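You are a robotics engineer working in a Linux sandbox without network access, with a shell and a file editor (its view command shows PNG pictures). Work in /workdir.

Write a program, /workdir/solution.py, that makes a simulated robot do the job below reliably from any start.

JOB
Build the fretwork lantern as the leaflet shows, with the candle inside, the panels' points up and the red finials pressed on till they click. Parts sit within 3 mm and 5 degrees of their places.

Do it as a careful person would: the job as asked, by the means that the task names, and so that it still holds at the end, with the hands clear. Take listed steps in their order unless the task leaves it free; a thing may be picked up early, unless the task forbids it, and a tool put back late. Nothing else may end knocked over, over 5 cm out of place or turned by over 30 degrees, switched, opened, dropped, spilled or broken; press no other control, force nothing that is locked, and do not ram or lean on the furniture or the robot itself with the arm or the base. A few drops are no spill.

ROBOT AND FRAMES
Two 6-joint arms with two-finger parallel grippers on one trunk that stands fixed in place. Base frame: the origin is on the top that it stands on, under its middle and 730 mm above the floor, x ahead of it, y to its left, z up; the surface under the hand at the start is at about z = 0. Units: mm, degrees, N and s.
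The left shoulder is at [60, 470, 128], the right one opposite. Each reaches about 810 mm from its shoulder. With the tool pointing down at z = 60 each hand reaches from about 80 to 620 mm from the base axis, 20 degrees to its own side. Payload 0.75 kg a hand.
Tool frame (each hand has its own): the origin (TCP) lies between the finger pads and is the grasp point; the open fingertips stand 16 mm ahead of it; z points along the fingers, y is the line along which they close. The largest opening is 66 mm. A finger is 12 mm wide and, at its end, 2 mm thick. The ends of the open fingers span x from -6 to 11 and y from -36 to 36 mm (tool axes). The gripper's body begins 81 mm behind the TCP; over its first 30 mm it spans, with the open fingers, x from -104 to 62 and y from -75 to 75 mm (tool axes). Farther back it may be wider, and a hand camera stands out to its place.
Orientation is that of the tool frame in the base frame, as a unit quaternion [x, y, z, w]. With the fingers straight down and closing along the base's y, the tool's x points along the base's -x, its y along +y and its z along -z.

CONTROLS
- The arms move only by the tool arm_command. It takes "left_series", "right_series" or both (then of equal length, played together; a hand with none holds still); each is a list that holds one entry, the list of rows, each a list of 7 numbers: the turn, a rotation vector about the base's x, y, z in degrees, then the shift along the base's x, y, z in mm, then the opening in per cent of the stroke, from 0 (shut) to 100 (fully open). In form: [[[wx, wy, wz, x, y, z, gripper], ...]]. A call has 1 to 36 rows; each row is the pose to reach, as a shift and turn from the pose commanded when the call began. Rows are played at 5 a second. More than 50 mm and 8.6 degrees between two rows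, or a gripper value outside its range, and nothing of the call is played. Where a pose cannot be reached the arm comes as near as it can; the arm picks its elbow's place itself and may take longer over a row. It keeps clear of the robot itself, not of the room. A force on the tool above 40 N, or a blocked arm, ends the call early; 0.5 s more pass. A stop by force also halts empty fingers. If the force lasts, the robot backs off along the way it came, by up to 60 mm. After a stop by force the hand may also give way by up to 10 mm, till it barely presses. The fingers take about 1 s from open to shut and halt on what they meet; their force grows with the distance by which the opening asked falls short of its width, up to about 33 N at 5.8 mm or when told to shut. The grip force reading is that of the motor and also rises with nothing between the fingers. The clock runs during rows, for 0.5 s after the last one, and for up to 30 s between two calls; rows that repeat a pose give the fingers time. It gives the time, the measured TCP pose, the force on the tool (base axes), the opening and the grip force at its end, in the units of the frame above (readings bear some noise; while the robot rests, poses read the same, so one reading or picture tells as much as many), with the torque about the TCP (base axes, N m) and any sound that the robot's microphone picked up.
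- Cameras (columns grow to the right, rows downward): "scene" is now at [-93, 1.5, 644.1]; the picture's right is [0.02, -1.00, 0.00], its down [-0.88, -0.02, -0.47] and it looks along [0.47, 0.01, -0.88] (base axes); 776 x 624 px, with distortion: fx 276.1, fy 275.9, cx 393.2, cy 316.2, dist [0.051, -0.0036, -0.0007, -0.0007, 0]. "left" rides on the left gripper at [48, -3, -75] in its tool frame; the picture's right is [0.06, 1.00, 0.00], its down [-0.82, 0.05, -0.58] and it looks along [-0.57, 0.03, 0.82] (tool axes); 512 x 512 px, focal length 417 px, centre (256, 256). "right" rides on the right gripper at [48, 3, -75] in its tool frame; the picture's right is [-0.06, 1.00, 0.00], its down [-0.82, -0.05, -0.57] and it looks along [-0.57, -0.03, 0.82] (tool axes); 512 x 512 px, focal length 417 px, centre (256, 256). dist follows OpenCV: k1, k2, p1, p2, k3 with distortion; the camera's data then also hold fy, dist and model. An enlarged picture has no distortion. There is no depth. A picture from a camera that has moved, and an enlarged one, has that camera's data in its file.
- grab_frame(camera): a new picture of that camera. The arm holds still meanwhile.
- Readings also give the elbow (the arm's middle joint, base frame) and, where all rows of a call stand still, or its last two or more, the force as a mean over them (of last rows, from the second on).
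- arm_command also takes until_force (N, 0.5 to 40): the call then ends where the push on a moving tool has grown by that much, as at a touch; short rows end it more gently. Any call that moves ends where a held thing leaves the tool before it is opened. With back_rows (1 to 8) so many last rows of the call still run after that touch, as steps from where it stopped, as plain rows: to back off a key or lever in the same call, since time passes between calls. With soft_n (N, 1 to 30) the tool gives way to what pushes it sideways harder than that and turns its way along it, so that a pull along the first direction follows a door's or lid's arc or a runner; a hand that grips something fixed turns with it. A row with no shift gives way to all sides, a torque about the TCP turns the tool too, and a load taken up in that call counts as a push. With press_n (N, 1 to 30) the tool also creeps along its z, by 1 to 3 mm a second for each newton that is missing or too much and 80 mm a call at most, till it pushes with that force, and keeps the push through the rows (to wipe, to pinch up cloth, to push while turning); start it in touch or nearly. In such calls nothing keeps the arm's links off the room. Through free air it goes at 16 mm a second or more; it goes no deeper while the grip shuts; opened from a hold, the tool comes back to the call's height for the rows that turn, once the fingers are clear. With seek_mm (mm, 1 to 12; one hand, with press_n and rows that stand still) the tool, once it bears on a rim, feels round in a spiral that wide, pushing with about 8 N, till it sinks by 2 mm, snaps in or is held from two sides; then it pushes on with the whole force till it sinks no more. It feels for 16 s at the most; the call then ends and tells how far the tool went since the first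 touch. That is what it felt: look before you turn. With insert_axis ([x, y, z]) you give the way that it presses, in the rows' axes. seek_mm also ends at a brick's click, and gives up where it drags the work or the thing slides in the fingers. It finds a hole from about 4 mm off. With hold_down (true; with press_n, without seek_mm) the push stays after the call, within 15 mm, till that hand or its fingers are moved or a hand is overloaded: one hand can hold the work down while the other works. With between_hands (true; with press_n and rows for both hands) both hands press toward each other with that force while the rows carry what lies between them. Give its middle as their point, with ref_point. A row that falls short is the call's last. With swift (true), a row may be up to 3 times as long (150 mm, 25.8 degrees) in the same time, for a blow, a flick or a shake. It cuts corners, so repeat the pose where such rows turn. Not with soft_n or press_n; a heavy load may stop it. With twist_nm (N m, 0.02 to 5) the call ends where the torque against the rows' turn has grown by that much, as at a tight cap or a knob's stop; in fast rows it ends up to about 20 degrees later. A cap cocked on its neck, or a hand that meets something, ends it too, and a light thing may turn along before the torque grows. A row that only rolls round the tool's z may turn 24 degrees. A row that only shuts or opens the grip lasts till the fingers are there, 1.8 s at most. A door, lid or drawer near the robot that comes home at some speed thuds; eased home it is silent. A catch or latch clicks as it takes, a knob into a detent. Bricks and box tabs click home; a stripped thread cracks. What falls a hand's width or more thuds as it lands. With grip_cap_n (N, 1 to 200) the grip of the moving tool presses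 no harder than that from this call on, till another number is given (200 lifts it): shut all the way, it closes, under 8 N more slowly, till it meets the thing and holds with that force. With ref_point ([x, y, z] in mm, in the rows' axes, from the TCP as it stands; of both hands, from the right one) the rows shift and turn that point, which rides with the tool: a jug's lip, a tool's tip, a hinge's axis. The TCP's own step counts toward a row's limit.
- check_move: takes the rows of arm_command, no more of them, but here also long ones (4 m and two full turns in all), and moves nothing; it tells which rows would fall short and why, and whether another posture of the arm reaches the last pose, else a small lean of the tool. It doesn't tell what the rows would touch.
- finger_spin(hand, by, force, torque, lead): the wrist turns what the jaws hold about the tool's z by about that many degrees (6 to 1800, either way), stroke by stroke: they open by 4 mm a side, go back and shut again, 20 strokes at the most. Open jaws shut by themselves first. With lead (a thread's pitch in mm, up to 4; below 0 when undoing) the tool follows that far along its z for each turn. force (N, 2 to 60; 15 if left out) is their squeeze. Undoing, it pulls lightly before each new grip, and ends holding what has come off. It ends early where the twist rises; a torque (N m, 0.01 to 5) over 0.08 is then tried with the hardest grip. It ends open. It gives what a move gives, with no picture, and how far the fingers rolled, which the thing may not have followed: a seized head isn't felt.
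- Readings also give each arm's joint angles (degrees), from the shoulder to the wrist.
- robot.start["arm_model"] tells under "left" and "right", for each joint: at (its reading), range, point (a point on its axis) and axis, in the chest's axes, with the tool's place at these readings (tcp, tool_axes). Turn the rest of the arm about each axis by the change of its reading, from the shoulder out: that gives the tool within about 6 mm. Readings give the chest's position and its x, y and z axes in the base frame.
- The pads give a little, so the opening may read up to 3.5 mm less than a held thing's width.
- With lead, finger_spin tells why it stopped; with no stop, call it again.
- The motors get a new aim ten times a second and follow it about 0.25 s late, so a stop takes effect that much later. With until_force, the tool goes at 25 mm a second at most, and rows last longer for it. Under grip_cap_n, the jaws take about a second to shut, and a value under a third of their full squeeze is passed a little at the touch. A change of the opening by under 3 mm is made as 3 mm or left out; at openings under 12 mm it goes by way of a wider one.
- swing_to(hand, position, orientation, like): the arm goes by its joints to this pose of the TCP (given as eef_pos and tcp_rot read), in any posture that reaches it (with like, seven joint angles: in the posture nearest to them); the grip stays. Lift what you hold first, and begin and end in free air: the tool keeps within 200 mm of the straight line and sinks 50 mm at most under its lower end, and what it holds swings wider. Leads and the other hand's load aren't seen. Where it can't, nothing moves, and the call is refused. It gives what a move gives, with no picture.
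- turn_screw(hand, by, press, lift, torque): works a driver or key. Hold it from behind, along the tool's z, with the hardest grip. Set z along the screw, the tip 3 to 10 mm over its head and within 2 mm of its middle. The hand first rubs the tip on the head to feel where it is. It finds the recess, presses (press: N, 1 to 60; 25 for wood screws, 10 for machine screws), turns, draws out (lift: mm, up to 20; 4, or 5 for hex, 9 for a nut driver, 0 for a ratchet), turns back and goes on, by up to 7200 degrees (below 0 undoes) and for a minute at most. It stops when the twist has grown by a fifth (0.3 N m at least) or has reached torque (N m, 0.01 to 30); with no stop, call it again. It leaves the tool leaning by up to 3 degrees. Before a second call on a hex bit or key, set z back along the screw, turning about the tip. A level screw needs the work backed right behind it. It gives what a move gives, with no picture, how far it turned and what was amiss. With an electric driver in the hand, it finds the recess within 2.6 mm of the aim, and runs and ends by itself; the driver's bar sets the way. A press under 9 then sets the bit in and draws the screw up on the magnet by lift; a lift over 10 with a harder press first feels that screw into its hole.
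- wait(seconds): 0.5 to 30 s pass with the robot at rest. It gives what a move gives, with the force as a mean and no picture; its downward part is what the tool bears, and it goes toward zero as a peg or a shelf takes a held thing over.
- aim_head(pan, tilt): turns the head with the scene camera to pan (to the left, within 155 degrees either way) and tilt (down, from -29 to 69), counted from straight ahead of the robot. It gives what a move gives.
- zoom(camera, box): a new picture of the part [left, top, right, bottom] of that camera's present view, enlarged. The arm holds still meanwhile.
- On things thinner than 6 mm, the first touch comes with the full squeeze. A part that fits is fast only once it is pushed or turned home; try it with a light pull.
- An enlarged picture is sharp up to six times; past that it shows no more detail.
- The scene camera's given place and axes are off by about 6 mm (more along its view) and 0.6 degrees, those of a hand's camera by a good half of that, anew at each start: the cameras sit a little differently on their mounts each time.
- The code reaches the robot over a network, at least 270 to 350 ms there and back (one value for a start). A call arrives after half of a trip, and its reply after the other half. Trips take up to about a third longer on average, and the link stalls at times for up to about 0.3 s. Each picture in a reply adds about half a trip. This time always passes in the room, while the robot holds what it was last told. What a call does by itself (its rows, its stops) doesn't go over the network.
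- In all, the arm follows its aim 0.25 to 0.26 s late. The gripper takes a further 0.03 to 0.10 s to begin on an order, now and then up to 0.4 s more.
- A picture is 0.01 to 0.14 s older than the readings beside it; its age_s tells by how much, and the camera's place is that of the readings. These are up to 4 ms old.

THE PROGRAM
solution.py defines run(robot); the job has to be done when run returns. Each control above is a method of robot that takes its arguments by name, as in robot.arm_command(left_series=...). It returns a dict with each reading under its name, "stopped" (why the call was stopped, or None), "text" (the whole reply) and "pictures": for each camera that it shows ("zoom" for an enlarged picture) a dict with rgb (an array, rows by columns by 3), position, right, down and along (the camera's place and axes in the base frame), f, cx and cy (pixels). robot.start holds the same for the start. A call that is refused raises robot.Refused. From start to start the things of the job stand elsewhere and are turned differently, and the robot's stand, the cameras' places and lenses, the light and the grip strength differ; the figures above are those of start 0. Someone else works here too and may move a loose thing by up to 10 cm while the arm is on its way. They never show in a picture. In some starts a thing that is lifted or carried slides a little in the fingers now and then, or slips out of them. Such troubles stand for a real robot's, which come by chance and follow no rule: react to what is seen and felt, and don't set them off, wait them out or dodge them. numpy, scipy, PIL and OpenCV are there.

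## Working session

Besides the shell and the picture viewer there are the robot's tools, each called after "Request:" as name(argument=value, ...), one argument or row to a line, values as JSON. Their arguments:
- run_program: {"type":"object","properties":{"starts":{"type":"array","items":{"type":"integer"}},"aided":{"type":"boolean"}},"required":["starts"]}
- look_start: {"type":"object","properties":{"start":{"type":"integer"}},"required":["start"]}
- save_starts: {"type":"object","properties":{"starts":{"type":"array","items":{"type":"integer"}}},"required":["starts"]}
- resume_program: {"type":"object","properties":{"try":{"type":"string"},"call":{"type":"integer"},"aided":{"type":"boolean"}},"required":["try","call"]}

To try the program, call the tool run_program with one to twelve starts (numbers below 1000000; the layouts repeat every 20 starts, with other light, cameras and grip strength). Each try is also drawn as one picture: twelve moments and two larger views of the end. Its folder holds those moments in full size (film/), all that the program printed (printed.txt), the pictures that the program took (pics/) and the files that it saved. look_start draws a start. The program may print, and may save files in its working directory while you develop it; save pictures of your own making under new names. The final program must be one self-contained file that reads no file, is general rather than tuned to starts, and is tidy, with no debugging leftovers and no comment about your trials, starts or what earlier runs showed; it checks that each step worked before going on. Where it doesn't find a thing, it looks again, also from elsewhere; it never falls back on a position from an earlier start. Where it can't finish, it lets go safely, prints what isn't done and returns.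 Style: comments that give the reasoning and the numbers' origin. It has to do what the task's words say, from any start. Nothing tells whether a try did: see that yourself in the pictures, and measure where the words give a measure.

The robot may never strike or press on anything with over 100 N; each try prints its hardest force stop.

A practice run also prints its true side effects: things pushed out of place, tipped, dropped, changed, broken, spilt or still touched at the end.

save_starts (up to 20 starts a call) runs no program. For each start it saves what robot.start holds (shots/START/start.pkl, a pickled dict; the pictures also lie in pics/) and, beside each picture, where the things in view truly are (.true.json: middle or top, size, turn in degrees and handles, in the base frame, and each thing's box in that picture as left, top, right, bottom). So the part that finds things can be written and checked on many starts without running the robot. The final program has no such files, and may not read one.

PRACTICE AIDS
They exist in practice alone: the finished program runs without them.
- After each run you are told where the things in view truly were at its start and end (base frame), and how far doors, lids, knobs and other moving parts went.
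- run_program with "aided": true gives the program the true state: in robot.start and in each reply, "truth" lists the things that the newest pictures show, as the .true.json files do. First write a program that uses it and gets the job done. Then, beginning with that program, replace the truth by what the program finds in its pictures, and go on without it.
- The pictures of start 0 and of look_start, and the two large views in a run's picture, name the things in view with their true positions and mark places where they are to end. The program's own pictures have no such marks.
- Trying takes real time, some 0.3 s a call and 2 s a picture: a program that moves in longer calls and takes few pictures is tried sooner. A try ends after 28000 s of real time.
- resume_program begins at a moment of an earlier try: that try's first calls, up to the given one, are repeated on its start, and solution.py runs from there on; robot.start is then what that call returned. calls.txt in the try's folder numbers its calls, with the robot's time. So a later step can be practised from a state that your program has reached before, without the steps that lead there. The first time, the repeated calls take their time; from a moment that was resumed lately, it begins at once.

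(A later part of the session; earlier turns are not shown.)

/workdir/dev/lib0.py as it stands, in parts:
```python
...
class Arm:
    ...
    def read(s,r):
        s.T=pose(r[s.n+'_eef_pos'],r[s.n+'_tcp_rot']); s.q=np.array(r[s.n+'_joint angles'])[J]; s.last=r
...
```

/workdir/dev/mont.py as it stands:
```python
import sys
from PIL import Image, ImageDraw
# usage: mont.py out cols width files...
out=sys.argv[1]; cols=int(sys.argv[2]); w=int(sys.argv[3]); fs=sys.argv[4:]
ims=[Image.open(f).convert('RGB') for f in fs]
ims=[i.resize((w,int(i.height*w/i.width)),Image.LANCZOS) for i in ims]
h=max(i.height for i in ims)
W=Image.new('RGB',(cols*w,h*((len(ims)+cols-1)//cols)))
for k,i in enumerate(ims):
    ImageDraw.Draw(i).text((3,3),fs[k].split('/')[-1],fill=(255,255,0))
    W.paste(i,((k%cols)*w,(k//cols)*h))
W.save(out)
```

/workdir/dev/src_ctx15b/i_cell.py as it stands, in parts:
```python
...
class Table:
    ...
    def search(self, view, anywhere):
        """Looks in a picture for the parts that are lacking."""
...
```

View /workdir/runs/065_start3015/film.png

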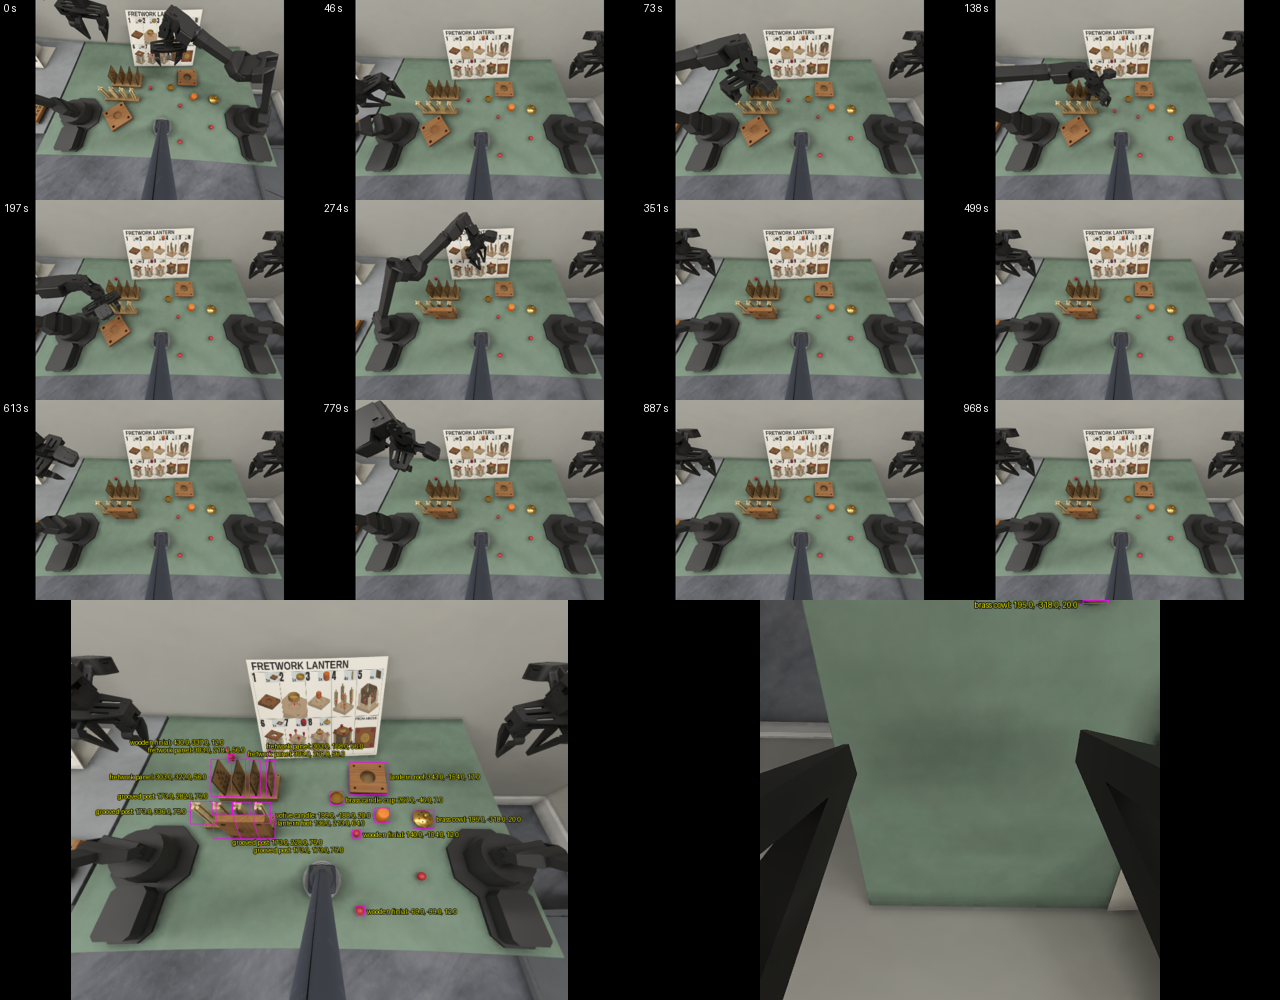

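View /workdir/runs/065_start3017/film.png

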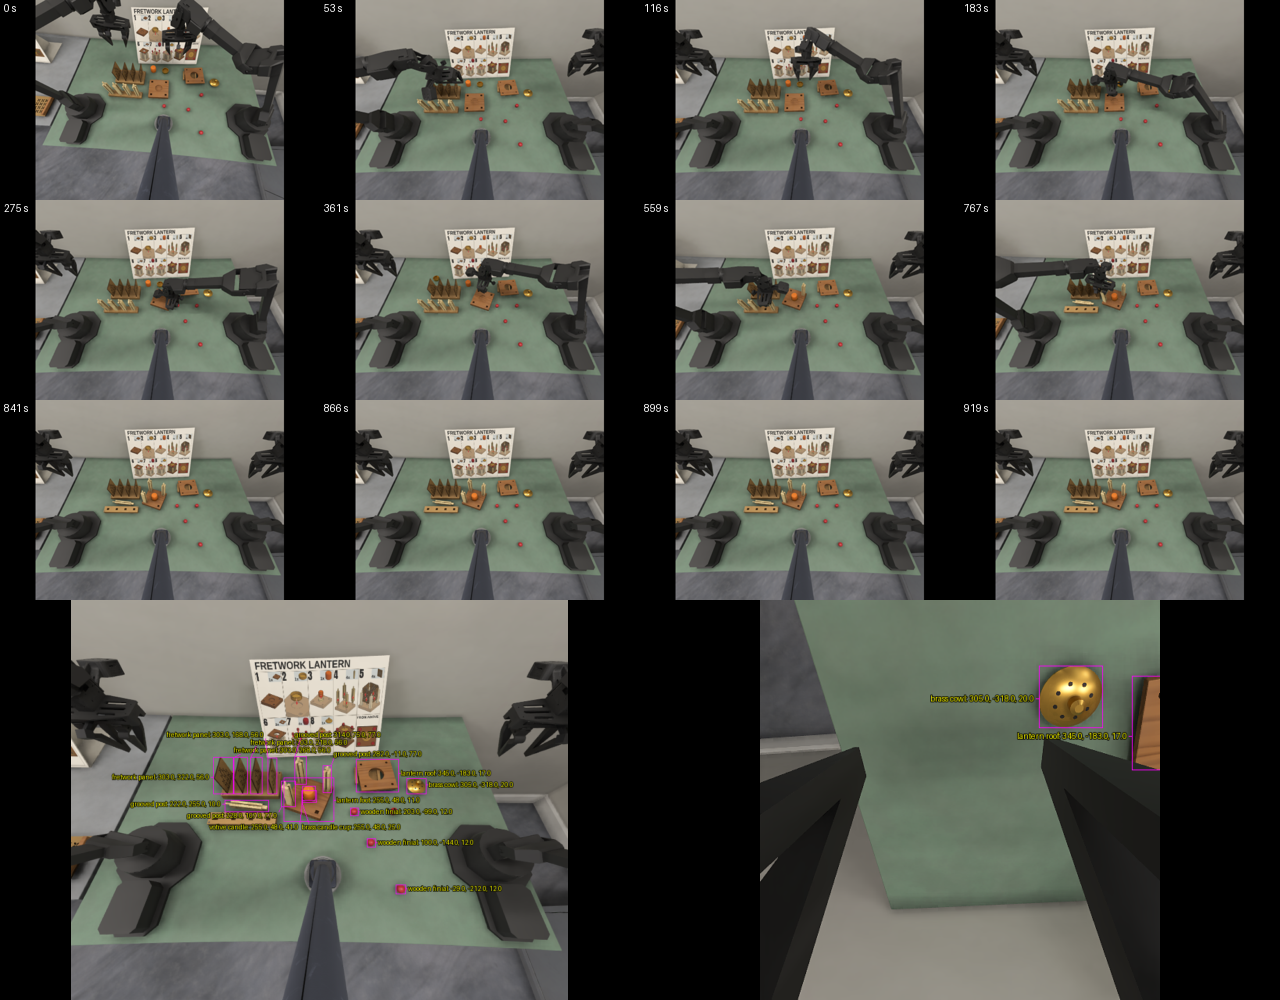

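```bash
cd /workdir && python3 dev/mont.py /tmp/a.png 3 500 runs/065_start3015/pics/{089_left,095_left,108_zoom,110_zoom,113_left,117_left}.png; ls runs/065_start3017/pics | grep png | sed -n 95,135p | tr '\n' ' '; cat dev/cp.py; cat dev/common.py; cat dev/t_run.py; cat dev/resume.txt
```

```text
251_zoom.png 255_left.png 256_zoom.png 258_left.png 265_left.png 267_left.png 268_zoom.png 271_left.png 272_zoom.png 274_left.png 275_zoom.png 281_left.png 282_zoom.png 284_left.png 285_zoom.png 291_left.png 292_zoom.png 296_left.png 297_zoom.png 300_left.png 306_left.png 314_scene.png 315_zoom.png 316_zoom.png 317_zoom.png 318_zoom.png 319_zoom.png 320_zoom.png 323_left.png 325_left.png 333_left.png 335_left.png 336_zoom.png 340_left.png 341_zoom.png 343_left.png 344_zoom.png 349_left.png 350_zoom.png 353_left.png 354_zoom.png exec(open('/workdir/dev/load.py').read())
def brief(T): return np.r_[T[:3,3],yaw_of(T)].round().astype(int).tolist()
def log(*a): print(*a)
class Un(pickle.Unpickler):
    def persistent_load(s,i):
        K={k.name:k for k in KIT}
        return None if i=='robot' else (K[i[0]].rests+K[i[0]].leanings)[i[1]] if isinstance(i,tuple) else globals()[i[1:]] if i[0]=='#' else K[i]
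    def find_class(s,m,n):
        return globals()[n] if n in globals() and isinstance(globals()[n],type) and m not in('numpy','builtins') and not m.startswith('numpy') else super().find_class(m,n)
def cp(path): return Un(open(path,'rb')).load()[1]
def pic(R,n):
    a=cv2.imread(R+'fit/%04d.jpg'%n); s=lambda im:cv2.resize(im,(32,32),interpolation=cv2.INTER_AREA).astype(float)
    fs=sorted(glob.glob(R+'pics/*.png')); fs=[f for f in fs if n-20<int(f.split('/')[-1].split('_')[0])<n*1.4+20]
    return min(fs,key=lambda f:np.abs(s(cv2.imread(f))-s(a)).mean())
# ---- development helpers ----
import pickle,time,sys,os
np.set_printoptions(precision=2,suppress=True,linewidth=200)
class Counted:
    def __init__(s,robot,n=0): s.__dict__.update(r=robot,n=n,start=robot.start,Refused=robot.Refused,clock=0.)
    def __getattr__(s,k):
        def call(**a):
            s.n+=1; r=getattr(s.r,k)(**a); s.clock=r.get('clock',s.clock)
            odd=[l for l in r['text'].split('\n') if not l.startswith(('left_','right_','chest','head','clock','left joints allow','right joints allow','stops so far'))] if k not in('zoom','grab_frame') else []
            if odd or r['stopped']: log('   !',k,r['stopped'],odd)
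            s.last=r
            return r
        return call
ROBOT=[None]
def log(*a):
    with open('log.txt','a') as f: print('%d %.0f'%(ROBOT[0].n,ROBOT[0].clock),*a,file=f)
class Pk(pickle.Pickler):
    def persistent_id(s,o):
        if isinstance(o,Counted): return 'robot'
        if isinstance(o,Kind): return o.name
        if isinstance(o,Rest): return [(k.name,i) for k in KIT for i,r in enumerate(k.rests+k.leanings) if r is o][0]
        if isinstance(o,type) and o.__name__ in globals() and globals()[o.__name__] is o: return '#'+o.__name__
class Un(pickle.Unpickler):
    def persistent_load(s,i):
        K={k.name:k for k in KIT}
        return ROBOT[0] if i=='robot' else (K[i[0]].rests+K[i[0]].leanings)[i[1]] if isinstance(i,tuple) else globals()[i[1:]] if i[0]=='#' else K[i]
def checkpoint(job,name):
    with open('cp_%s.pkl'%name,'wb') as f: Pk(f).dump((ROBOT[0].n,job))
    log('checkpoint',name)
def begin(robot,cls):
    ROBOT[0]=Counted(robot)
    if robot.start['clock']>0:
        n,job=Un(open(open('/workdir/dev/resume.txt').read().strip(),'rb')).load(); ROBOT[0].n=n
        return job
    return cls(ROBOT[0])
def brief(T): return np.r_[T[:3,3],to_rotvec(T[:3,:3])].round(1).tolist()
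_overview=overview
def overview(robot):
    v=_overview(robot); pickle.dump(dict(rgb=cv2.imencode('.png',v.rgb)[1],position=v.pose[:3,3],right=v.pose[:3,0],down=v.pose[:3,1],along=v.pose[:3,2],f=v.f,cx=v.centre[0]+.5,cy=v.centre[1]+.5),open('ov%d.pkl'%ROBOT[0].n,'wb')); return v
_fit_pose=fit_pose
FITS=[]
_vi=View.__init__
def _v(self,p):
    _vi(self,p); self.n=ROBOT[0].n
View.__init__=_v
DRAW=[True]
def fit_pose(views,shape,guess,sigma,others=(),tries=1500):
    f=_fit_pose(views,shape,guess,sigma,others,tries)
    if views[0].rgb.shape[1]<1000:
        name=next((k.name for k in KIT if k.shape is shape),'lantern'); each=[]
        for v in views:
            m=Matches(v,shape,f.pose,others,np.eye(6)*1e-3)
            if not m.count: each.append('-'); continue
            hit=((np.abs(m.offset)<2*np.hypot(.55,.1*m.scale)[:,None])&(m.strength>.25)).any(axis=1)
            each.append('%d:%d/%d'%(v.n,hit.sum(),m.count))
            if not DRAW[0] or (name=='lantern' and np.ndim(sigma)==1 and sigma[2]<.1): continue
            if not hasattr(v,'drawn'): v.drawn=cv2.resize(v.rgb,None,fx=1.5,fy=1.5,interpolation=cv2.INTER_CUBIC)
            for u,h in zip(m.uv,hit): cv2.circle(v.drawn,tuple(int(x) for x in np.round(((u+.5)*1.5-.5)*16)),16,(0,255,255) if h else (255,0,255),-1,cv2.LINE_AA,4)
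            os.makedirs('fit',exist_ok=True); cv2.imwrite('fit/%04d.jpg'%v.n,v.drawn[...,::-1])
        with open('fits.txt','a') as o: print(views[0].n,name,'%.2f'%f.support,*each,'moved',difference(f.pose,guess),'sd',f.sigma,file=o)
    return f
_play=Arm.play
def _p(self,aims):
    try: _play(self,aims)
    finally:
        with open('plays.txt','a') as f: print(ROBOT[0].n,self.side,*self.aim.round(3),*self.q.round(3),*self.reply[self.name+'_wrist_force'],*self.reply[self.name+'_torque'],file=f)
Arm.play=_p
def run(robot):
    job=begin(robot,Job)
    try: job.build()
    finally:
        job.finish(); log('END cpu',time.process_time())
/workdir/runs/048_start90/cp_install10.pkl
```

View /tmp/a.png

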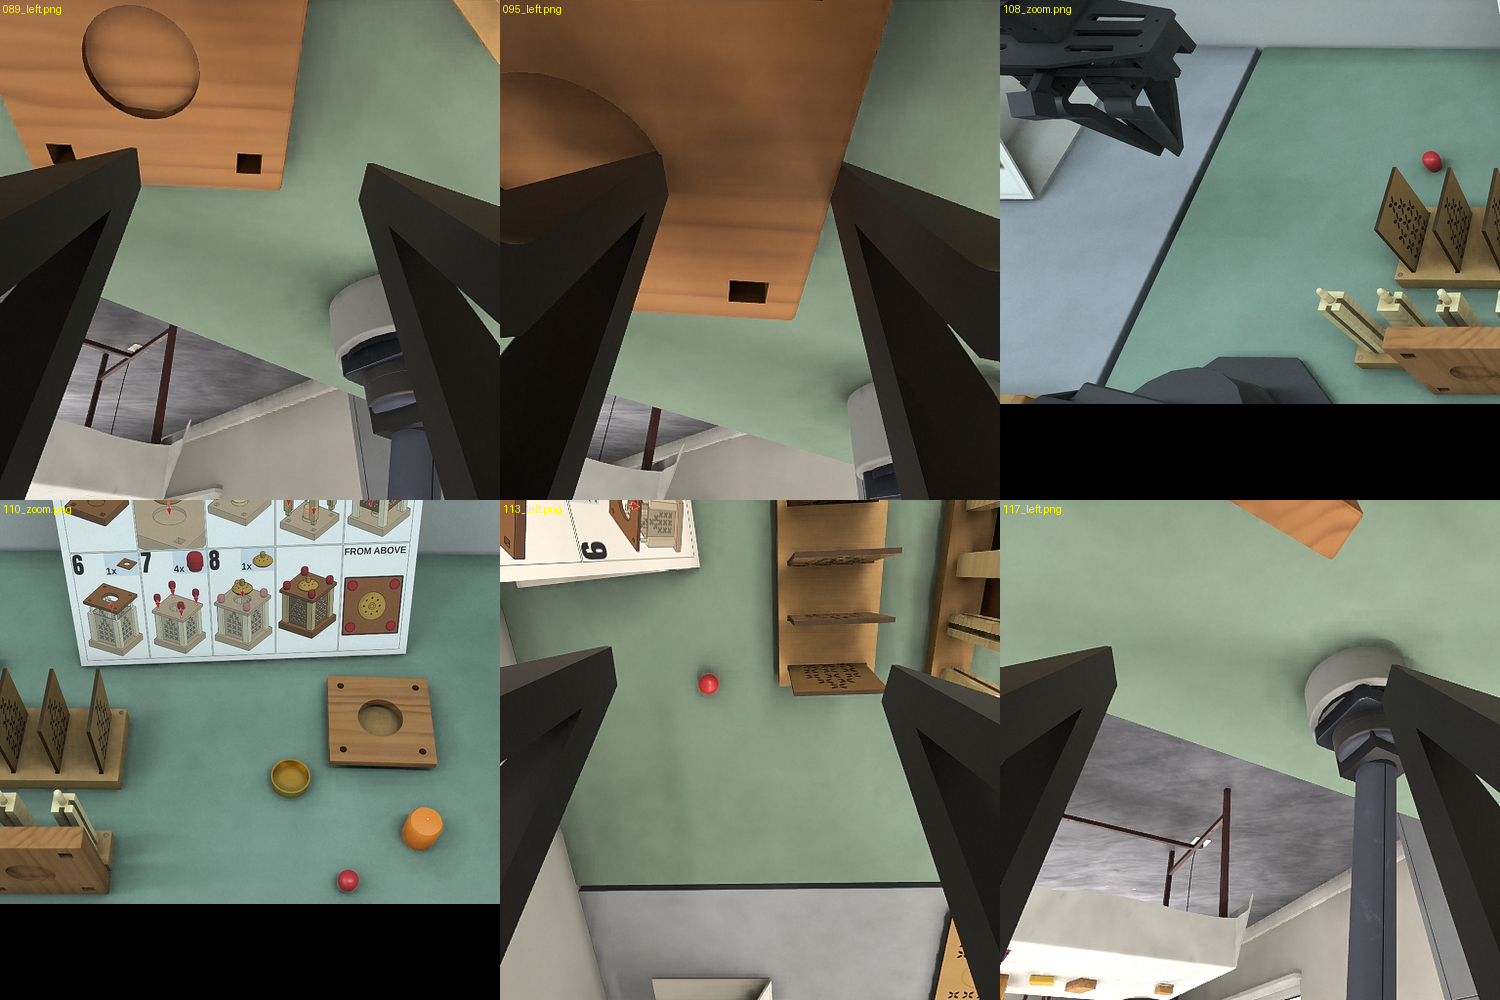

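```bash
cd /workdir && python3 - <<'EOF'
import glob,re,collections
c=collections.Counter(); n=0
for f in sorted(glob.glob('runs/0[3-6]*/log.txt')):
    L=open(f).read().split('\n'); kind=None; n+=1; k=0
    ok='built' in open(f.replace('log.txt','printed.txt')).read().split('\n')[-2] if len(open(f.replace('log.txt','printed.txt')).read().split('\n'))>1 else None
    last=open(f.replace('log.txt','printed.txt')).read().strip().split('\n')[-1][:22]
    for l in L:
        m=re.match(r'\d+ \d+ (\w+) (direct|RELAY|ASIDE)',l)
        if m: kind=m.group(1); k+=1; how=m.group(2)
        if '!' in l and 'left the tool' in l:
            c[kind]+=1; print(f.split('/')[1],kind,how,k,l.split()[1],re.search(r'row \d+',l).group(0),last)
print(n,c)
EOF
```

```text
030_start13 cup direct 2 236 row 8 Not yet built in: cup 
030_start8 finial direct 15 1032 row 8 Not yet built in: cowl
030_start8 cowl direct 18 1235 row 13 Not yet built in: cowl
032_start13 cowl direct 17 1158 row 8 The lantern is built.
032_start6 panel direct 12 882 row 33 Not yet built in: pane
036_start6 cowl ASIDE 1 172 row 19 The lantern is built.
037_start13 cowl direct 17 1115 row 6 The lantern is built.
041_start79 finial ASIDE 5 294 row 6 The lantern is built.
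041_start79 cup direct 9 552 row 13 The lantern is built.
042_start66 finial direct 16 1098 row 10 The lantern is built.
042_start70 roof direct 13 900 row 5 The lantern is built.
045_start85 cowl direct 19 1250 row 7 The lantern is built.
045_start97 foot direct 2 218 row 9 The lantern is built.
045_start97 cowl direct 19 1396 row 8 The lantern is built.
045_start99 finial direct 19 1369 row 8 The lantern is built.
049_start90 roof direct 2 1328 row 27 Not yet built in: roof
049_start90 roof direct 3 1371 row 20 Not yet built in: roof
051_start108 roof direct 12 916 row 7 The lantern is built.
051_start116 foot direct 4 302 row 19 The lantern is built.
054_start15 roof direct 16 1306 row 9 The lantern is built.
054_start35 foot direct 4 339 row 6 The lantern is built.
055_start138 foot direct 1 171 row 6 The lantern is built.
056_start144 roof direct 13 963 row 8 The lantern is built.
056_start145 foot direct 3 263 row 10 The lantern is built.
056_start146 cowl direct 18 1336 row 12 The lantern is built.
057_start152 finial direct 15 1179 row 12 The lantern is built.
057_start153 foot direct 1 178 row 27 The lantern is built.
057_start153 finial direct 17 1297 row 5 The lantern is built.
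057_start156 foot direct 4 289 row 20 The lantern is built.
058_start1000 roof direct 13 862 row 8 The lantern is built.
058_start1007 roof direct 13 947 row 4 The lantern is built.
059_start2004 finial direct 17 1351 row 5 Not yet built in: fini
060_start2005 foot direct 3 271 row 19 AttributeError: 'NoneT
061_start2022 cup direct 3 308 row 7 The lantern is built.
061_start2024 finial direct 15 1131 row 7 The lantern is built.
061_start2024 finial direct 17 1266 row 14 The lantern is built.
061_start2025 foot direct 3 255 row 5 The lantern is built.
061_start2025 foot direct 4 311 row 9 The lantern is built.
063_start2030 cowl direct 18 1452 row 5 The lantern is built.
187 Counter({'foot': 10, 'finial': 9, 'cowl': 8, 'roof': 8, 'cup': 3, 'panel': 1})
```

```bash
cd /workdir && grep -n "# dev" src/*.py | cut -c1-190; cat dev/t_tumble.py; cat dev/t_inj.py | head -60; ls runs/063_start2036 | tr '\n' ' '
```

```text
src/e_arm.py:262:            log('      settle', apply(self.tool, point) - apply(T, point), difference(self.tool, T)[3:], self.q - self.readings(T))  # dev
src/h_plan.py:144:                self.used = (margin, low, len(up), len(down), len(vias))  # dev
src/h_plan.py:145:                if low and (len(vias) > 2 or margin < 24): log('   low way', *self.used)  # dev
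src/i_cell.py:90:                log('   found', kind.name, (kind.rests + kind.leanings).index(rest), brief(pose))  # dev
src/i_cell.py:120:                    log('   gone', thing.kind.name, brief(thing.pose), fit.support, fit.count)  # dev
src/i_cell.py:144:        log('   lantern', round(fit.support, 2), fit.count, difference(fit.pose, here))  # dev
src/i_cell.py:242:        log('calibrated', brief(self.foot.pose), difference(fit.pose, self.foot.pose), [sum(s[0] is arm for s in self.calibration.sights) for arm in self.arms], *[arm.error
src/i_cell.py:269:        log('   grooves', grooved, 'TURNED' if best else '')  # dev
src/i_cell.py:278:        log('   seen', round(fit.support, 2), difference(fit.pose, before))  # dev
src/i_cell.py:284:            log('   refound', kind.name, round(fit.merit), round(other.merit), fit.count, other.count, (kind.rests + kind.leanings).index(rest), brief(pose))  # dev
src/i_cell.py:318:        log('      reconciled', shift[:3], round(own.support, 2), round(rest.support, 2))  # dev
src/i_cell.py:341:        if norm(difference(fit.pose @ inv(guess) @ pad, pad)[:3]) > 2.5 or norm(difference(fit.pose, guess)[3:]) > 4: log('   SLID', round(fit.support, 2), difference(fit.p
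src/i_cell.py:385:        log('   hold', difference(arm.hold, inv(plan.grasp)), arm.opening)  # dev
src/j_job.py:66:        log('site', brief(self.site), [round(float(o[0]), 1) for o in options], 'foot', brief(self.foot.pose))  # dev
src/j_job.py:167:            log(plan.thing.kind.name, 'direct' if plan in direct else 'RELAY', plan.arm.name, round(plan.cost, 1), 'lean', round(180 - tilt_of(plan.grasp)), brief(plan.thing
src/j_job.py:205:            log(plan.thing.kind.name, 'ASIDE', plan.arm.name, round(plan.cost, 1), 'lean', round(180 - tilt_of(plan.grasp)), brief(plan.thing.pose @ plan.turn), brief(plan.g
src/j_job.py:269:            log('   lookout', round(price(q), 2), (other.camera_at(q) - mouth)[:3, 3], len(choice))  # dev
src/j_job.py:294:        if self.lookout: log('      reg', *['%.2f/%d %s' % (f.support, f.count, difference(f.pose, self.foot.pose)[:3]) for f in fits])  # dev
src/j_job.py:315:            log('      guides', np.array(moved)[:, :2].ravel())  # dev
src/j_job.py:334:        thing = arm.load  # dev
src/j_job.py:340:            log('   aim', attempt, 'miss', miss.mean(axis=0), 'turn', difference(thing.pose, mouth)[3:], 'reg', offset)  # dev
src/j_job.py:353:            mouth = _  # dev
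src/j_job.py:354:            log('   try', attempt + 1, 'miss', miss.mean(axis=0), round(miss[:, 2].max(), 1), 'turn', difference(thing.pose, mouth)[3:], 'F', arm.reply[arm.name + '_wrist_fo
src/j_job.py:370:                log('   lower', round(stage), push, difference(arm.carried, goal), arm.reply[arm.name + '_wrist_force'])  # dev
src/j_job.py:374:                log('   looked', difference(thing.pose, self.foot.pose @ place)[:3], round(tilt_of(thing.pose), 1))  # dev
src/j_job.py:408:            log('   left at', round(fit.support, 2), fit.count, difference(seat, place), len(some))  # dev
src/j_job.py:437:            log('   press', arm.name, force, apply(arm.tool, point) - apply(T, point), difference(arm.tool, T)[3:], arm.reply[arm.name + '_wrist_force'])  # dev
src/j_job.py:494:            v = self.head_shot(apply(arm.carried, (0, 0, 0))); f = self.fit([v], arm.load, [arm.carried], [4, 4, 2, 1, 1, 1]); log('   raking', brief(arm.carried), round(til
src/j_job.py:541:            log('   drawn out', round(fit.support, 2), difference(fit.pose, self.foot.pose))  # dev
src/j_job.py:574:                checkpoint(self, step.__name__ + str(len(self.built())))  # dev
src/j_job.py:578:                log('TROUBLE', trouble if isinstance(trouble, Trouble) else __import__('traceback').format_exc())  # dev
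src/j_job.py:603:            if step.__name__ in self.__dict__.setdefault('steps', []): continue  # dev
src/j_job.py:604:            self.steps.append(step.__name__)  # dev
def run(robot):
    job=begin(robot,Job)
    rng=np.random.default_rng(int(abs(robot.start['left_eef_pos'][0]*10)))
    for step in (job.find_foot, job.find_kit, job.place_foot): job.insist(step)
    def move(f,poses):
        holds=f.kind.holds+steep_holds(f.kind)
        for _ in range(4):
            if not f.sure: job.examine(f)
            plan=job.plan(f,poses,12,holds) or job.plan(f,poses,12,holds,True)
            if not plan: log('NO INJECTION PLAN'); return False
            log('INJECT',f.kind.name,plan.arm.name,round(plan.cost,1),round(180-tilt_of(plan.grasp)),plan.grasp[:3,1].round(1),brief(plan.goal),plan.goal[:3,2].round(2))
            if job.take(plan,12):
                job.set_down(plan.arm,plan.goal); return True
    def through(kind,pos):
        goals, rise = [shifted(job.foot.pose @ kind.seats[0], kind.proud * UP)], job.rise(kind) - kind.proud
        things=[min(job.needed(kind),key=lambda t:norm(t.pose[:2,3]-pos[0]))]
        arm=job.busy or job.fetch(things,goals,rise)
        goal=job.station(arm,goals,rise)
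        job.go(arm, arm.joints_for(shifted(goal, (rise+15) * UP) @ inv(arm.hold)))
        job.see_load(arm,[arm.look()],0.5); log('ARRIVED',difference(arm.carried,shifted(goal,(rise+15)*UP)))
        job.put_back(arm)
    try:
        for kind in (FINIAL,CUP,FINIAL):
            try:
                f=job.loose(kind)[rng.integers(len(job.loose(kind)))]
                goals=[job.foot.pose@kind.seats[0]]
                side,head=job.tipped_poses(f,goals,30,[90,180])
                if not move(f,side): continue
                if kind is CUP:
                    for _ in range(3):
                        if move(f,head): break
                        if not move(f,side[rng.permutation(len(side))[:12]]): break
                else:
                    T=[frame([x,y,0],rot_z(a))@kind.tipped(90) for x,y,a in ((60,-170,90),(67,-178,128),(41,-170,-86),(47,118,-56),(85,-230,129),(36,-176,-125),(48,-161,50),(33,-236,72),(58,-114,-90))]
                    T=[t for t in T if job.gaps(t[None,:3,3],job.solids(but=[f]))[0]>45]
                    for k in rng.permutation(len(T))[:4]:
                        if move(f,[T[k]]): break
            except Trouble as e:
                log('INJECTION TROUBLE',e); job.recover()
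                if job.busy: job.put_back(job.busy)
            pos=[f.pose[:2,3].copy()]
            if f in job.things: job.forget(f)
            job.use(None); job.locate(); log('RIGHTING')
            log('RESULT',job.insist(through,kind,pos))
    finally:
        job.finish(); log('END cpu',time.process_time())
def run(robot):
    job=begin(robot,Job)
    see,lower=Job.see,Job.lower; done=set()
    def see2(s,thing,view):
        see(s,thing,view)
        if thing.kind is POST and 'post' not in done and thing.rest.rack and not thing.seat:
            s.wrong=thing
    take=Job.take
    def take2(s,plan,lift):
        ok=take(s,plan,lift)
        if ok and plan.thing.kind is POST and 'post' not in done:
            done.add('post'); plan.arm.hold=plan.arm.hold@frame(R=rot_z(90)); log('INJECT wrong quarter')
        return ok
    def lower2(s,arm,place,goal):
        k=arm.load.kind
        if k in(PANEL,ROOF) and k.name not in done:
            done.add(k.name); arm.slide(shifted(goal,(60 if k is PANEL else 2)*UP)@inv(arm.hold),pace=3,free=False); raise Trouble('INJECTED')
        return lower(s,arm,place,goal)
    Job.take,Job.lower=take2,lower2
    try: job.build()
    finally:
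        job.finish(); log('END cpu',time.process_time())
calls.txt cp_find_foot0.pkl cp_find_kit0.pkl cp_install1.pkl cp_install10.pkl cp_install11.pkl cp_install12.pkl cp_install13.pkl cp_install14.pkl cp_install15.pkl cp_install16.pkl cp_install2.pkl cp_install3.pkl cp_install4.pkl cp_install5.pkl cp_install6.pkl cp_install7.pkl cp_install8.pkl cp_install9.pkl cp_place_foot0.pkl film film.png fit fits.txt log.txt ov13.pkl ov55.pkl pics plays.txt printed.txt solution.py 
```

```bash
cd /workdir && python3 dev/mont.py /tmp/a.png 3 480 runs/065_start3017/pics/{297_zoom,300_left,306_left,318_zoom,323_left,325_left}.png; sed -n 255,300p runs/065_start3017/calls.txt | tr '\n' ';'
```

```text
255 610.2 s zoom;256 613.3 s arm_command;257 614.6 s arm_command;258 617.5 s arm_command;259 617.8 s grab_frame;260 618.3 s zoom;261 623.8 s arm_command;262 624.1 s grab_frame;263 626.9 s arm_command;264 629.6 s arm_command;265 631.5 s arm_command;266 633.1 s arm_command;267 636.2 s arm_command;268 636.6 s grab_frame;269 639.5 s arm_command;270 640.7 s arm_command;271 642.0 s arm_command;272 645.0 s arm_command;273 646.2 s arm_command;274 647.3 s swing_to;275 652.8 s arm_command;276 653.2 s grab_frame;277 653.7 s zoom;278 654.3 s zoom;279 654.8 s zoom;280 655.3 s zoom;281 655.9 s zoom;282 656.5 s zoom;283 690.3 s arm_command;284 690.7 s grab_frame;285 724.9 s arm_command;286 725.3 s grab_frame;287 728.0 s arm_command;288 730.7 s arm_command;289 732.6 s arm_command;290 734.4 s arm_command;291 735.7 s arm_command;292 738.8 s arm_command;293 739.1 s grab_frame;294 744.5 s arm_command;295 744.8 s grab_frame;296 745.4 s zoom;297 747.6 s arm_command;298 749.5 s arm_command;299 752.6 s arm_command;300 753.0 s grab_frame;
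```

View /tmp/a.png

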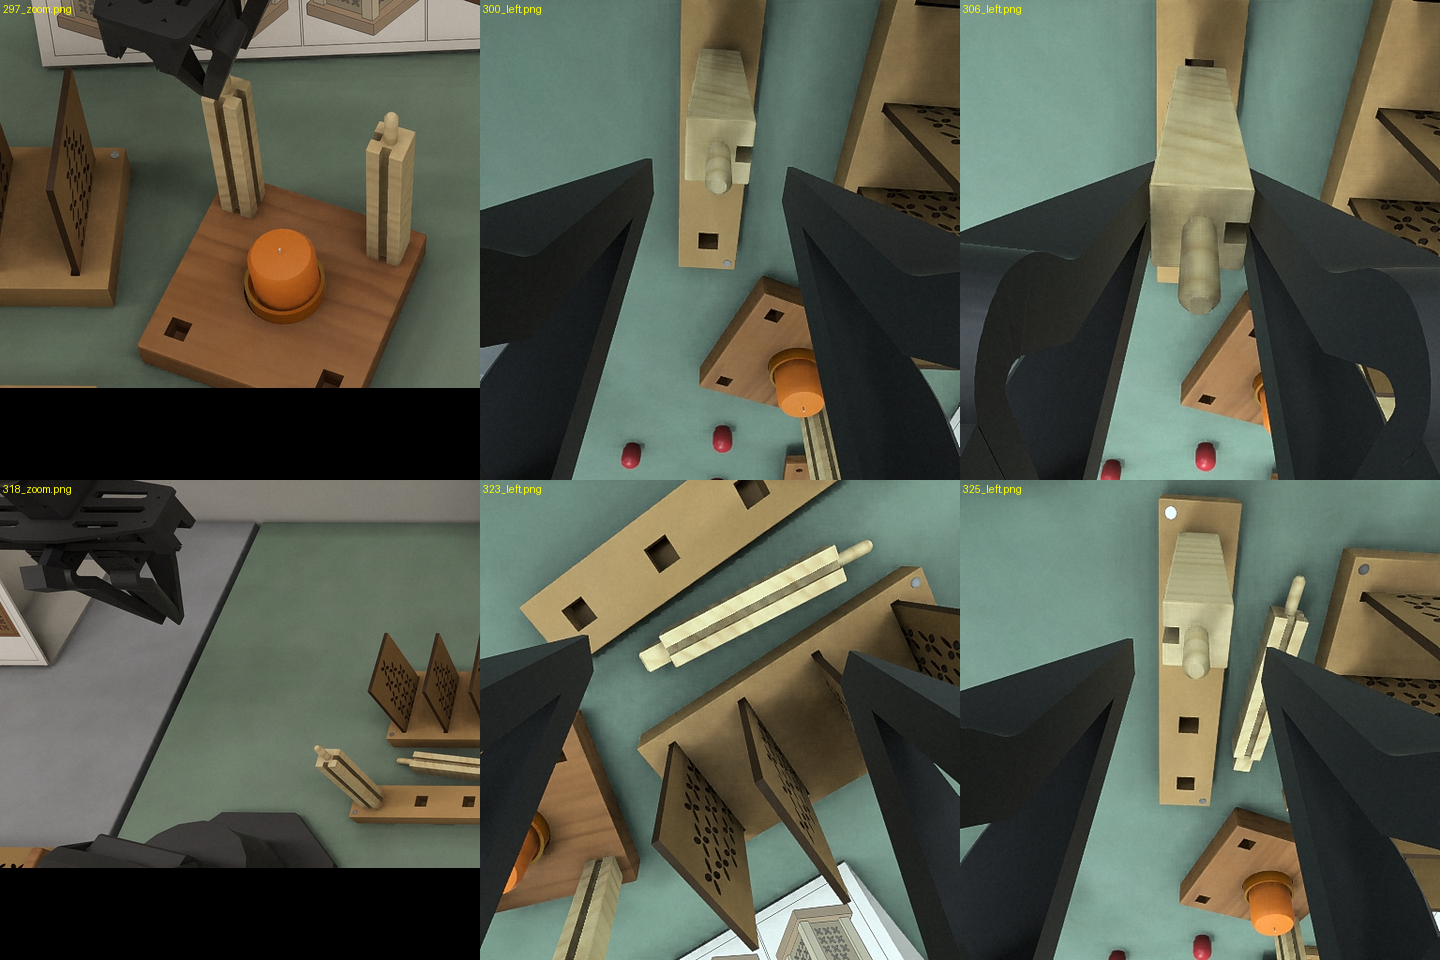

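```bash
cd /workdir && for d in runs/*; do s=${d##*start}; if [ $((s%20)) = 15 ] && [ -f $d/cp_place_foot0.pkl ]; then echo $d; fi; done; ls /tmp/*.py | head -50; cat dev/load.py | head -40; cat dev/ed.py; grep -n "foot \|site\|low way" runs/059_start2015/log.txt runs/06*_start2015/log.txt 2>/dev/null | head
```

```text
runs/057_start155
runs/061_start2015
/tmp/a.py
/tmp/a1.py
/tmp/a2.py
/tmp/a3.py
/tmp/a4.py
/tmp/a5.py
/tmp/a6.py
/tmp/ag.py
/tmp/ag1.py
/tmp/ag2.py
/tmp/b.py
/tmp/c.py
/tmp/cw.py
/tmp/cw1.py
/tmp/d.py
/tmp/det.py
/tmp/drops.py
/tmp/ds.py
/tmp/e.py
/tmp/e1.py
/tmp/e2.py
/tmp/e3.py
/tmp/e4.py
/tmp/e5.py
/tmp/e6.py
/tmp/e7.py
/tmp/f.py
/tmp/fly.py
/tmp/fly2.py
/tmp/fly3.py
/tmp/fly4.py
/tmp/g.py
/tmp/gd.py
/tmp/gd2.py
/tmp/gd3.py
/tmp/gl.py
/tmp/h_plan_before.py
/tmp/k.py
/tmp/l15.py
/tmp/m.py
/tmp/mc.py
/tmp/mk.py
/tmp/new_sol.py
/tmp/old_sol.py
/tmp/p.py
/tmp/pp.py
/tmp/pq.py
/tmp/r1.py
/tmp/r2.py
/tmp/r3.py
import glob,os,pickle,time,sys
for _f in sorted(glob.glob('/workdir/src/*.py')):
    exec(compile(open(_f).read(),_f,'exec'))
np.set_printoptions(precision=2,suppress=True,linewidth=200)
def draw(view,items,scale=2,others=()):
    im=cv2.resize(view.rgb,None,fx=scale,fy=scale,interpolation=cv2.INTER_CUBIC)
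    for k,(shape,T) in enumerate(items):
        oth=list(others)+[s for j,(sh,P) in enumerate(items) if j!=k for s in sh.placed(P)]
        m=Matches(view,shape,T,oth,np.eye(6)*1e-3)
        if not m.count: continue
        hit=((np.abs(m.offset)<2*np.hypot(.55,.1*m.scale)[:,None])&(m.strength>.25)).any(axis=1)
        for u,h in zip(m.uv,hit):
            cv2.circle(im,tuple(int(v) for v in np.round(((u+.5)*scale-.5)*16)),int(16*max(1,scale*.6)),(0,255,255) if h else (255,0,255),-1,cv2.LINE_AA,4)
    return im
def save(name,ims,cols=3):
    if not isinstance(ims,list): ims=[ims]
    h=max(i.shape[0] for i in ims); w=max(i.shape[1] for i in ims); cols=min(cols,len(ims))
    W=np.zeros((h*((len(ims)+cols-1)//cols),w*cols,3),np.uint8)
    for k,i in enumerate(ims): W[k//cols*h:k//cols*h+i.shape[0],k%cols*w:k%cols*w+i.shape[1]]=i
    cv2.imwrite(name,W[...,::-1])
def resid(view,shape,T,others=()):
    """mean residual (mm, outward +) by tag"""
    m=Matches(view,shape,T,others,np.eye(6)*.15)
    out={}
    k=np.argmax(m.strength*np.exp(-.5*(m.offset/m.scale[:,None]/.8)**2),axis=1)
    o=m.offset[np.arange(m.count),k]/m.scale; s=m.strength[np.arange(m.count),k]
    for t in np.unique(m.rows[:,8]):
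        sel=(m.rows[:,8]==t)&(s>.3)&(np.abs(o)<1.5)
        if sel.sum()>2: out[int(t)]=round(float(np.median(o[sel])),2)
    return out
import json
def picture(path):
    d=json.load(open(path[:-4]+'.json')); d['rgb']=cv2.imread(path)[...,::-1].copy(); return d
class Rb:
    def __init__(s,start): s.start=pickle.load(open(f'/workdir/shots/{start}/start.pkl','rb'))
def handview(arm,path):
    v=View(picture(path)); v.q=arm.backward(v.pose@inv(arm.mount)); v.pose=arm.camera_at(v.q); v.tool=arm.tool_at(v.q); return v
def measure(views,make,p0,T,sig=(6,6,6,2,2,4),others=(),cam=(.3,.3,.3,.1,.1,.1),psig=1.0,its=6,win=1.0,verbose=True):
    """fit the parameters of make(**p) and one pose; each view may be a little off"""
    p=dict(p0); keys=list(p)
import re
def sub(f,a,b,n=1):
    p='/workdir/'+(f if '/' in f else 'src/'+f.replace('.py','')+'.py'); s=open(p).read()
    assert s.count(a)>=1,(f,a)
    assert n is None or s.count(a)==n,(f,a,s.count(a))
    open(p,'w').write(s.replace(a,b))
def swap(f,name,text):
    """replace the def called name (with its body) by text"""
    p='/workdir/'+(f if '/' in f else 'src/'+f.replace('.py','')+'.py'); L=open(p).read().split('\n')
    i=[k for k,l in enumerate(L) if re.match(r'\s*def %s\('%name,l)]; assert len(i)==1,(name,i); i=i[0]
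    ind=len(L[i])-len(L[i].lstrip()); j=i+1
    while j<len(L) and (not L[j].strip() or len(L[j])-len(L[j].lstrip())>ind): j+=1
    while not L[j-1].strip(): j-=1
    if not text.strip():
        while j<len(L) and not L[j].strip(): j+=1
    open(p,'w').write('\n'.join(L[:i]+(text.strip('\n').split('\n') if text.strip() else [])+L[j:]))
runs/061_start2015/log.txt:9:13 12    found foot 0 [54.9, 256.4, 10.6, -0.0, -0.1, 37.1]
runs/061_start2015/log.txt:36:40 81 site [260.0, 60.0, 0.0, 0.0, 0.0, 80.0] [inf, 9.5, 19.4] foot [56.7, 261.0, -0.1, -0.0, 0.1, 37.6]
runs/061_start2015/log.txt:46:57 146 foot direct left 4.7 lean 15 [56.7, 261.0, -0.1, -0.1, -0.0, -142.4] [260.0, 60.0, 0.0, -0.0, -0.0, -100.0]
runs/061_start2015/log.txt:52:100 275 site [263.4, 60.4, -0.0, 0.0, -0.1, -99.9] [4.3, 6.3, 16.3] foot [263.4, 60.4, -0.0, 0.0, -0.1, -99.9]
```

```bash
cd /workdir && cat /tmp/l15.py; ls -t /tmp/*.py | head -12; cat /tmp/fly4.py | head -50; sed -n 60,150p src/h_plan.py
```

```text
exec(open('/tmp/mk.py').read())
for t in truths(15): print(t['name'], brief(true_pose(t)))
import pickle
s=pickle.load(open('/workdir/shots/15/start.pkl','rb'))
for k,v in s['arm_model']['right'].items(): print(k,v)
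/tmp/m.py
/tmp/e7.py
/tmp/a6.py
/tmp/e6.py
/tmp/a5.py
/tmp/det.py
/tmp/e5.py
/tmp/a4.py
/tmp/a3.py
/tmp/a2.py
/tmp/e4.py
/tmp/fly4.py
__name__='x'
exec(open('/tmp/fly2.py').read())
job,arm,q=setup(glob.glob('/workdir/runs/05*_start155/cp_find_kit0.pkl')[-1]); room=job.room(arm)
print(arm.q, arm.tool[:3,3], arm.tool[:3,2], room.at(arm.q,30))
for m in (24,14,10,7):
    up,down=room.way_out(arm.q,m,1.0,True),room.way_out(q,m,1.0,True)
    v=up and down and room.vias(up[-1],down[-1],m,True)
    print(m,up and len(up),down and len(down),v and len(v))
        low, high = points - (self.reserve + enough)[:, None], points + (self.reserve + enough)[:, None]
        for k in np.flatnonzero(((self.low < high.max(axis=0)) & (self.high > low.min(axis=0))).all(axis=1)):
            near = ((low < self.high[k]) & (high > self.low[k])).all(axis=1)
            if near.any():
                planes = self.planes[k]
                gap = min(gap, ((points[near] @ planes[:, :3].T + planes[:, 3]).max(axis=1) - self.reserve[near]).min())
        return gap

    def along(self, T, way, margin):
        """The least gap, up to 8 mm, as the tool moves from T by way; below zero where that takes a joint
        within margin of its limit."""
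        path = self.arm.readings(np.array([shifted(T, way * t) for t in np.linspace(1, 0, 2 + int(norm(way) / 12))]))
        return min(self.at(q, 8.0) for q in path) if self.arm.allows(path, margin).all() else -99.0

    def way_out(self, q, margin, give, low):
        """Joint angles from q to where the arm has margin to spare: straight up, or else back along the fingers,
        as nearly as the joints allow; to stay low, also aslant to any side. A tight gap may shrink by give."""
        T, least = self.arm.tool_at(q), min(self.at(q, margin), 3.0) - give
        others = ([rot_z(a) @ (0.8, 0, 0.6) for a in TWELFTHS] if low else
                  [-T[:3, 2], unit(UP + unit(self.arm.shoulder - T[:3, 3]))])
        for way in (UP, *others):
            path = [q]
            for far in range(10, 70 if low else 300, 10):
                gap = self.at(path[-1], margin)
                if gap >= margin:
                    return path
                path.append(np.clip(self.arm.readings(shifted(T, far * way)), Arm.LOW - 1, Arm.HIGH + 1))
                if gap < least or not np.abs(path[-1] - path[-2]).max() < 7:        # too long for a row, or too far
                    break
        return None

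    def is_clear(self, a, b, margin):
        steps = int(np.abs(b - a) @ SWEEP / max(margin, 12)) + 2
        order = sorted(np.linspace(0, 1, steps + 1)[1:-1], key=lambda t: abs(t - 0.5) * 7 % 1)
        return all(self.at(a + (b - a) * t, margin) >= 0.9 * margin for t in order)

    def postures(self, a, b, low):
        """Random postures round the way from a to b. In low ones the hand leans as it does at either end,
        and keeps off the mast, beside which the robot would not let it rise."""
        if low:
            A, B = self.arm.tool_at(a), self.arm.tool_at(b)
            draws = RANDOM.uniform((0, -60, -110, -110, 0), (1, 60, 110, 110, 35), (600, 5))
            poses = np.array([frame((A + t * (B - A))[:3, 3] + shift, rot_z(yaw) @ (A if t < 0.5 else B)[:3, :3])
                              for t, yaw, *shift in draws])
            drawn = self.arm.readings(poses[lengths(poses[:, :2, 3]) > 120])
            return drawn[self.arm.allows(drawn, 1.0)]
        drawn = a + (b - a) * RANDOM.uniform(-0.1, 1.1, (120, 1)).clip(0, 1)
        drawn += RANDOM.normal(size=(120, 6)) * (9, 10, 12, 0, 10, 0)
        drawn[:, 1] -= RANDOM.uniform(0, 18, 120)       # the shoulder lifts the hand over things
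        return np.clip(drawn, Arm.LOW + 1, Arm.HIGH - 1)

    def vias(self, a, b, margin, low):
        """Postures to pass on the way from a to b: the shortest way through a web of random ones."""
        if self.is_clear(a, b, margin):
            return [a, b]
        nodes = np.array([a, b] + [q for q in self.postures(a, b, low) if self.at(q, margin + 5) >= margin + 5])
        cost = (lengths((nodes[:, None] - nodes[None]) * SWEEP) + 60.0) ** (1.5 if low else 1)     # short legs stay low
        checked = set()
        for _ in range(250):
            distance, before = dijkstra(cost, indices=1, return_predecessors=True)
            if not np.isfinite(distance[0]):
                break
            way = [0]
            while way[-1] != 1:
                way.append(before[way[-1]])
            for i, j in zip(way, way[1:]):
                if (i, j) not in checked and not self.is_clear(nodes[i], nodes[j], margin):
                    cost[i, j] = cost[j, i] = np.inf
                    break
                checked.add((i, j))
            else:
                return list(nodes[way])
        return None

    def route(self, q):
        """Rows of joint angles from where the arm is to q: up, across and down, with as much room as can be had.
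        A part that stays on the table goes round the tall things, not over them: should it slip, it won't fall far."""
        ways = [(24.0, 1.0, False), (14.0, 1.0, False), (7.0, 1.0, False), (7.0, 6.0, False)]
        if self.arm.load and max(self.arm.tool[2, 3], self.arm.tool_at(q)[2, 3]) < 90:
            ways[:0] = [(24.0, 1.0, True), (14.0, 1.0, True)]
        for margin, give, low in ways:
            up, down = self.way_out(self.arm.q, margin, give, low), self.way_out(q, margin, 1.0, low)
            vias = self.vias(up[-1], down[-1], margin, low) if up and down else None
            if vias:
                self.used = (margin, low, len(up), len(down), len(vias))  # dev
                if low and (len(vias) > 2 or margin < 24): log('   low way', *self.used)  # dev
                across = [row for a, b in zip(vias, vias[1:]) for row in self.arm.between(a, b, pace=1.4 * margin + 2)]
                return up[1:] + across + down[-2::-1]
        raise Trouble(f"the {self.arm.name} arm has no free way there")
```

```bash
cd /workdir && cat /tmp/fly2.py; python3 /tmp/fly4.py; cat /tmp/mk.py | head -50
```

```text
exec(open('/workdir/dev/cp.py').read())
import glob,time
def setup(f):
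    job=cp(f)
    if job.on_site(3): return None
    job.things=[t for t in job.things if not (t.kind.round and job.in_the_way(t,job.site))]
    plan=job.plan(job.foot,[job.site],12) or job.plan(job.foot,[job.site],12,None,True)
    if not plan: return None
    arm=plan.arm
    for o in job.arms: o.q=o.joints_for(frame([250,-430*o.side,260],pointing(0)))
    arm.q=arm.readings(shifted(job.foot.pose@plan.turn@plan.grasp,12*UP)); arm.load=job.foot; arm.hold=inv(plan.grasp); arm.opening=38; arm.asked=0
    return job,arm,arm.readings(shifted(plan.goal,12*UP)@plan.grasp)
def top(job,arm,path,title):
    im=np.full((420,520,3),255,np.uint8); px=lambda p:np.c_[260-p[:,1]*.55,370-p[:,0]*.55].astype(np.int32)
    for s,T in job.solids():
        c=apply(T,s.corners); h=c[:,2].max()
        if h>200: c=c[c[:,2]<100]
        cv2.fillConvexPoly(im,cv2.convexHull(px(c)),(80,80,80) if h>60 else (200,200,200))
    for k,q in enumerate(path):
        P=apply(arm.tool_at(q)@arm.hold,FOOT.cloud); h=P[:,2].min()
        if k%3==0 or k==len(path)-1: cv2.polylines(im,[cv2.convexHull(px(P))],True,(255,0,0) if h>70 else (0,160,0),1)
    cv2.putText(im,title,(5,20),0,.6,(0,0,0)); return im
if __name__=='__main__':
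    ims=[]
    for f in ('056_start145','056_start151','057_start155','057_start156','057_start159','057_start153'):
        f=glob.glob('/workdir/runs/05*_'+f.split('_')[1]+'/cp_find_kit0.pkl')[-1]
        job,arm,q=setup(f); ims.append(top(job,arm,job.room(arm).route(q),f.split('/')[3]+' '+arm.name))
    save('/tmp/fly.png',ims)
[ 72.58 -13.05 142.82  21.37  45.9  -79.74] [ 82.47 226.88  47.75] [-0.21 -0.16 -0.97] -0.003272664542867787
24 None 5 None
14 None 2 None
10 4 1 None
7 4 1 None
src=open('/workdir/dev/mock.py').read().split("for n in [int(a)")[0]
exec(src)
np.set_printoptions(precision=1,suppress=True,linewidth=200)
```

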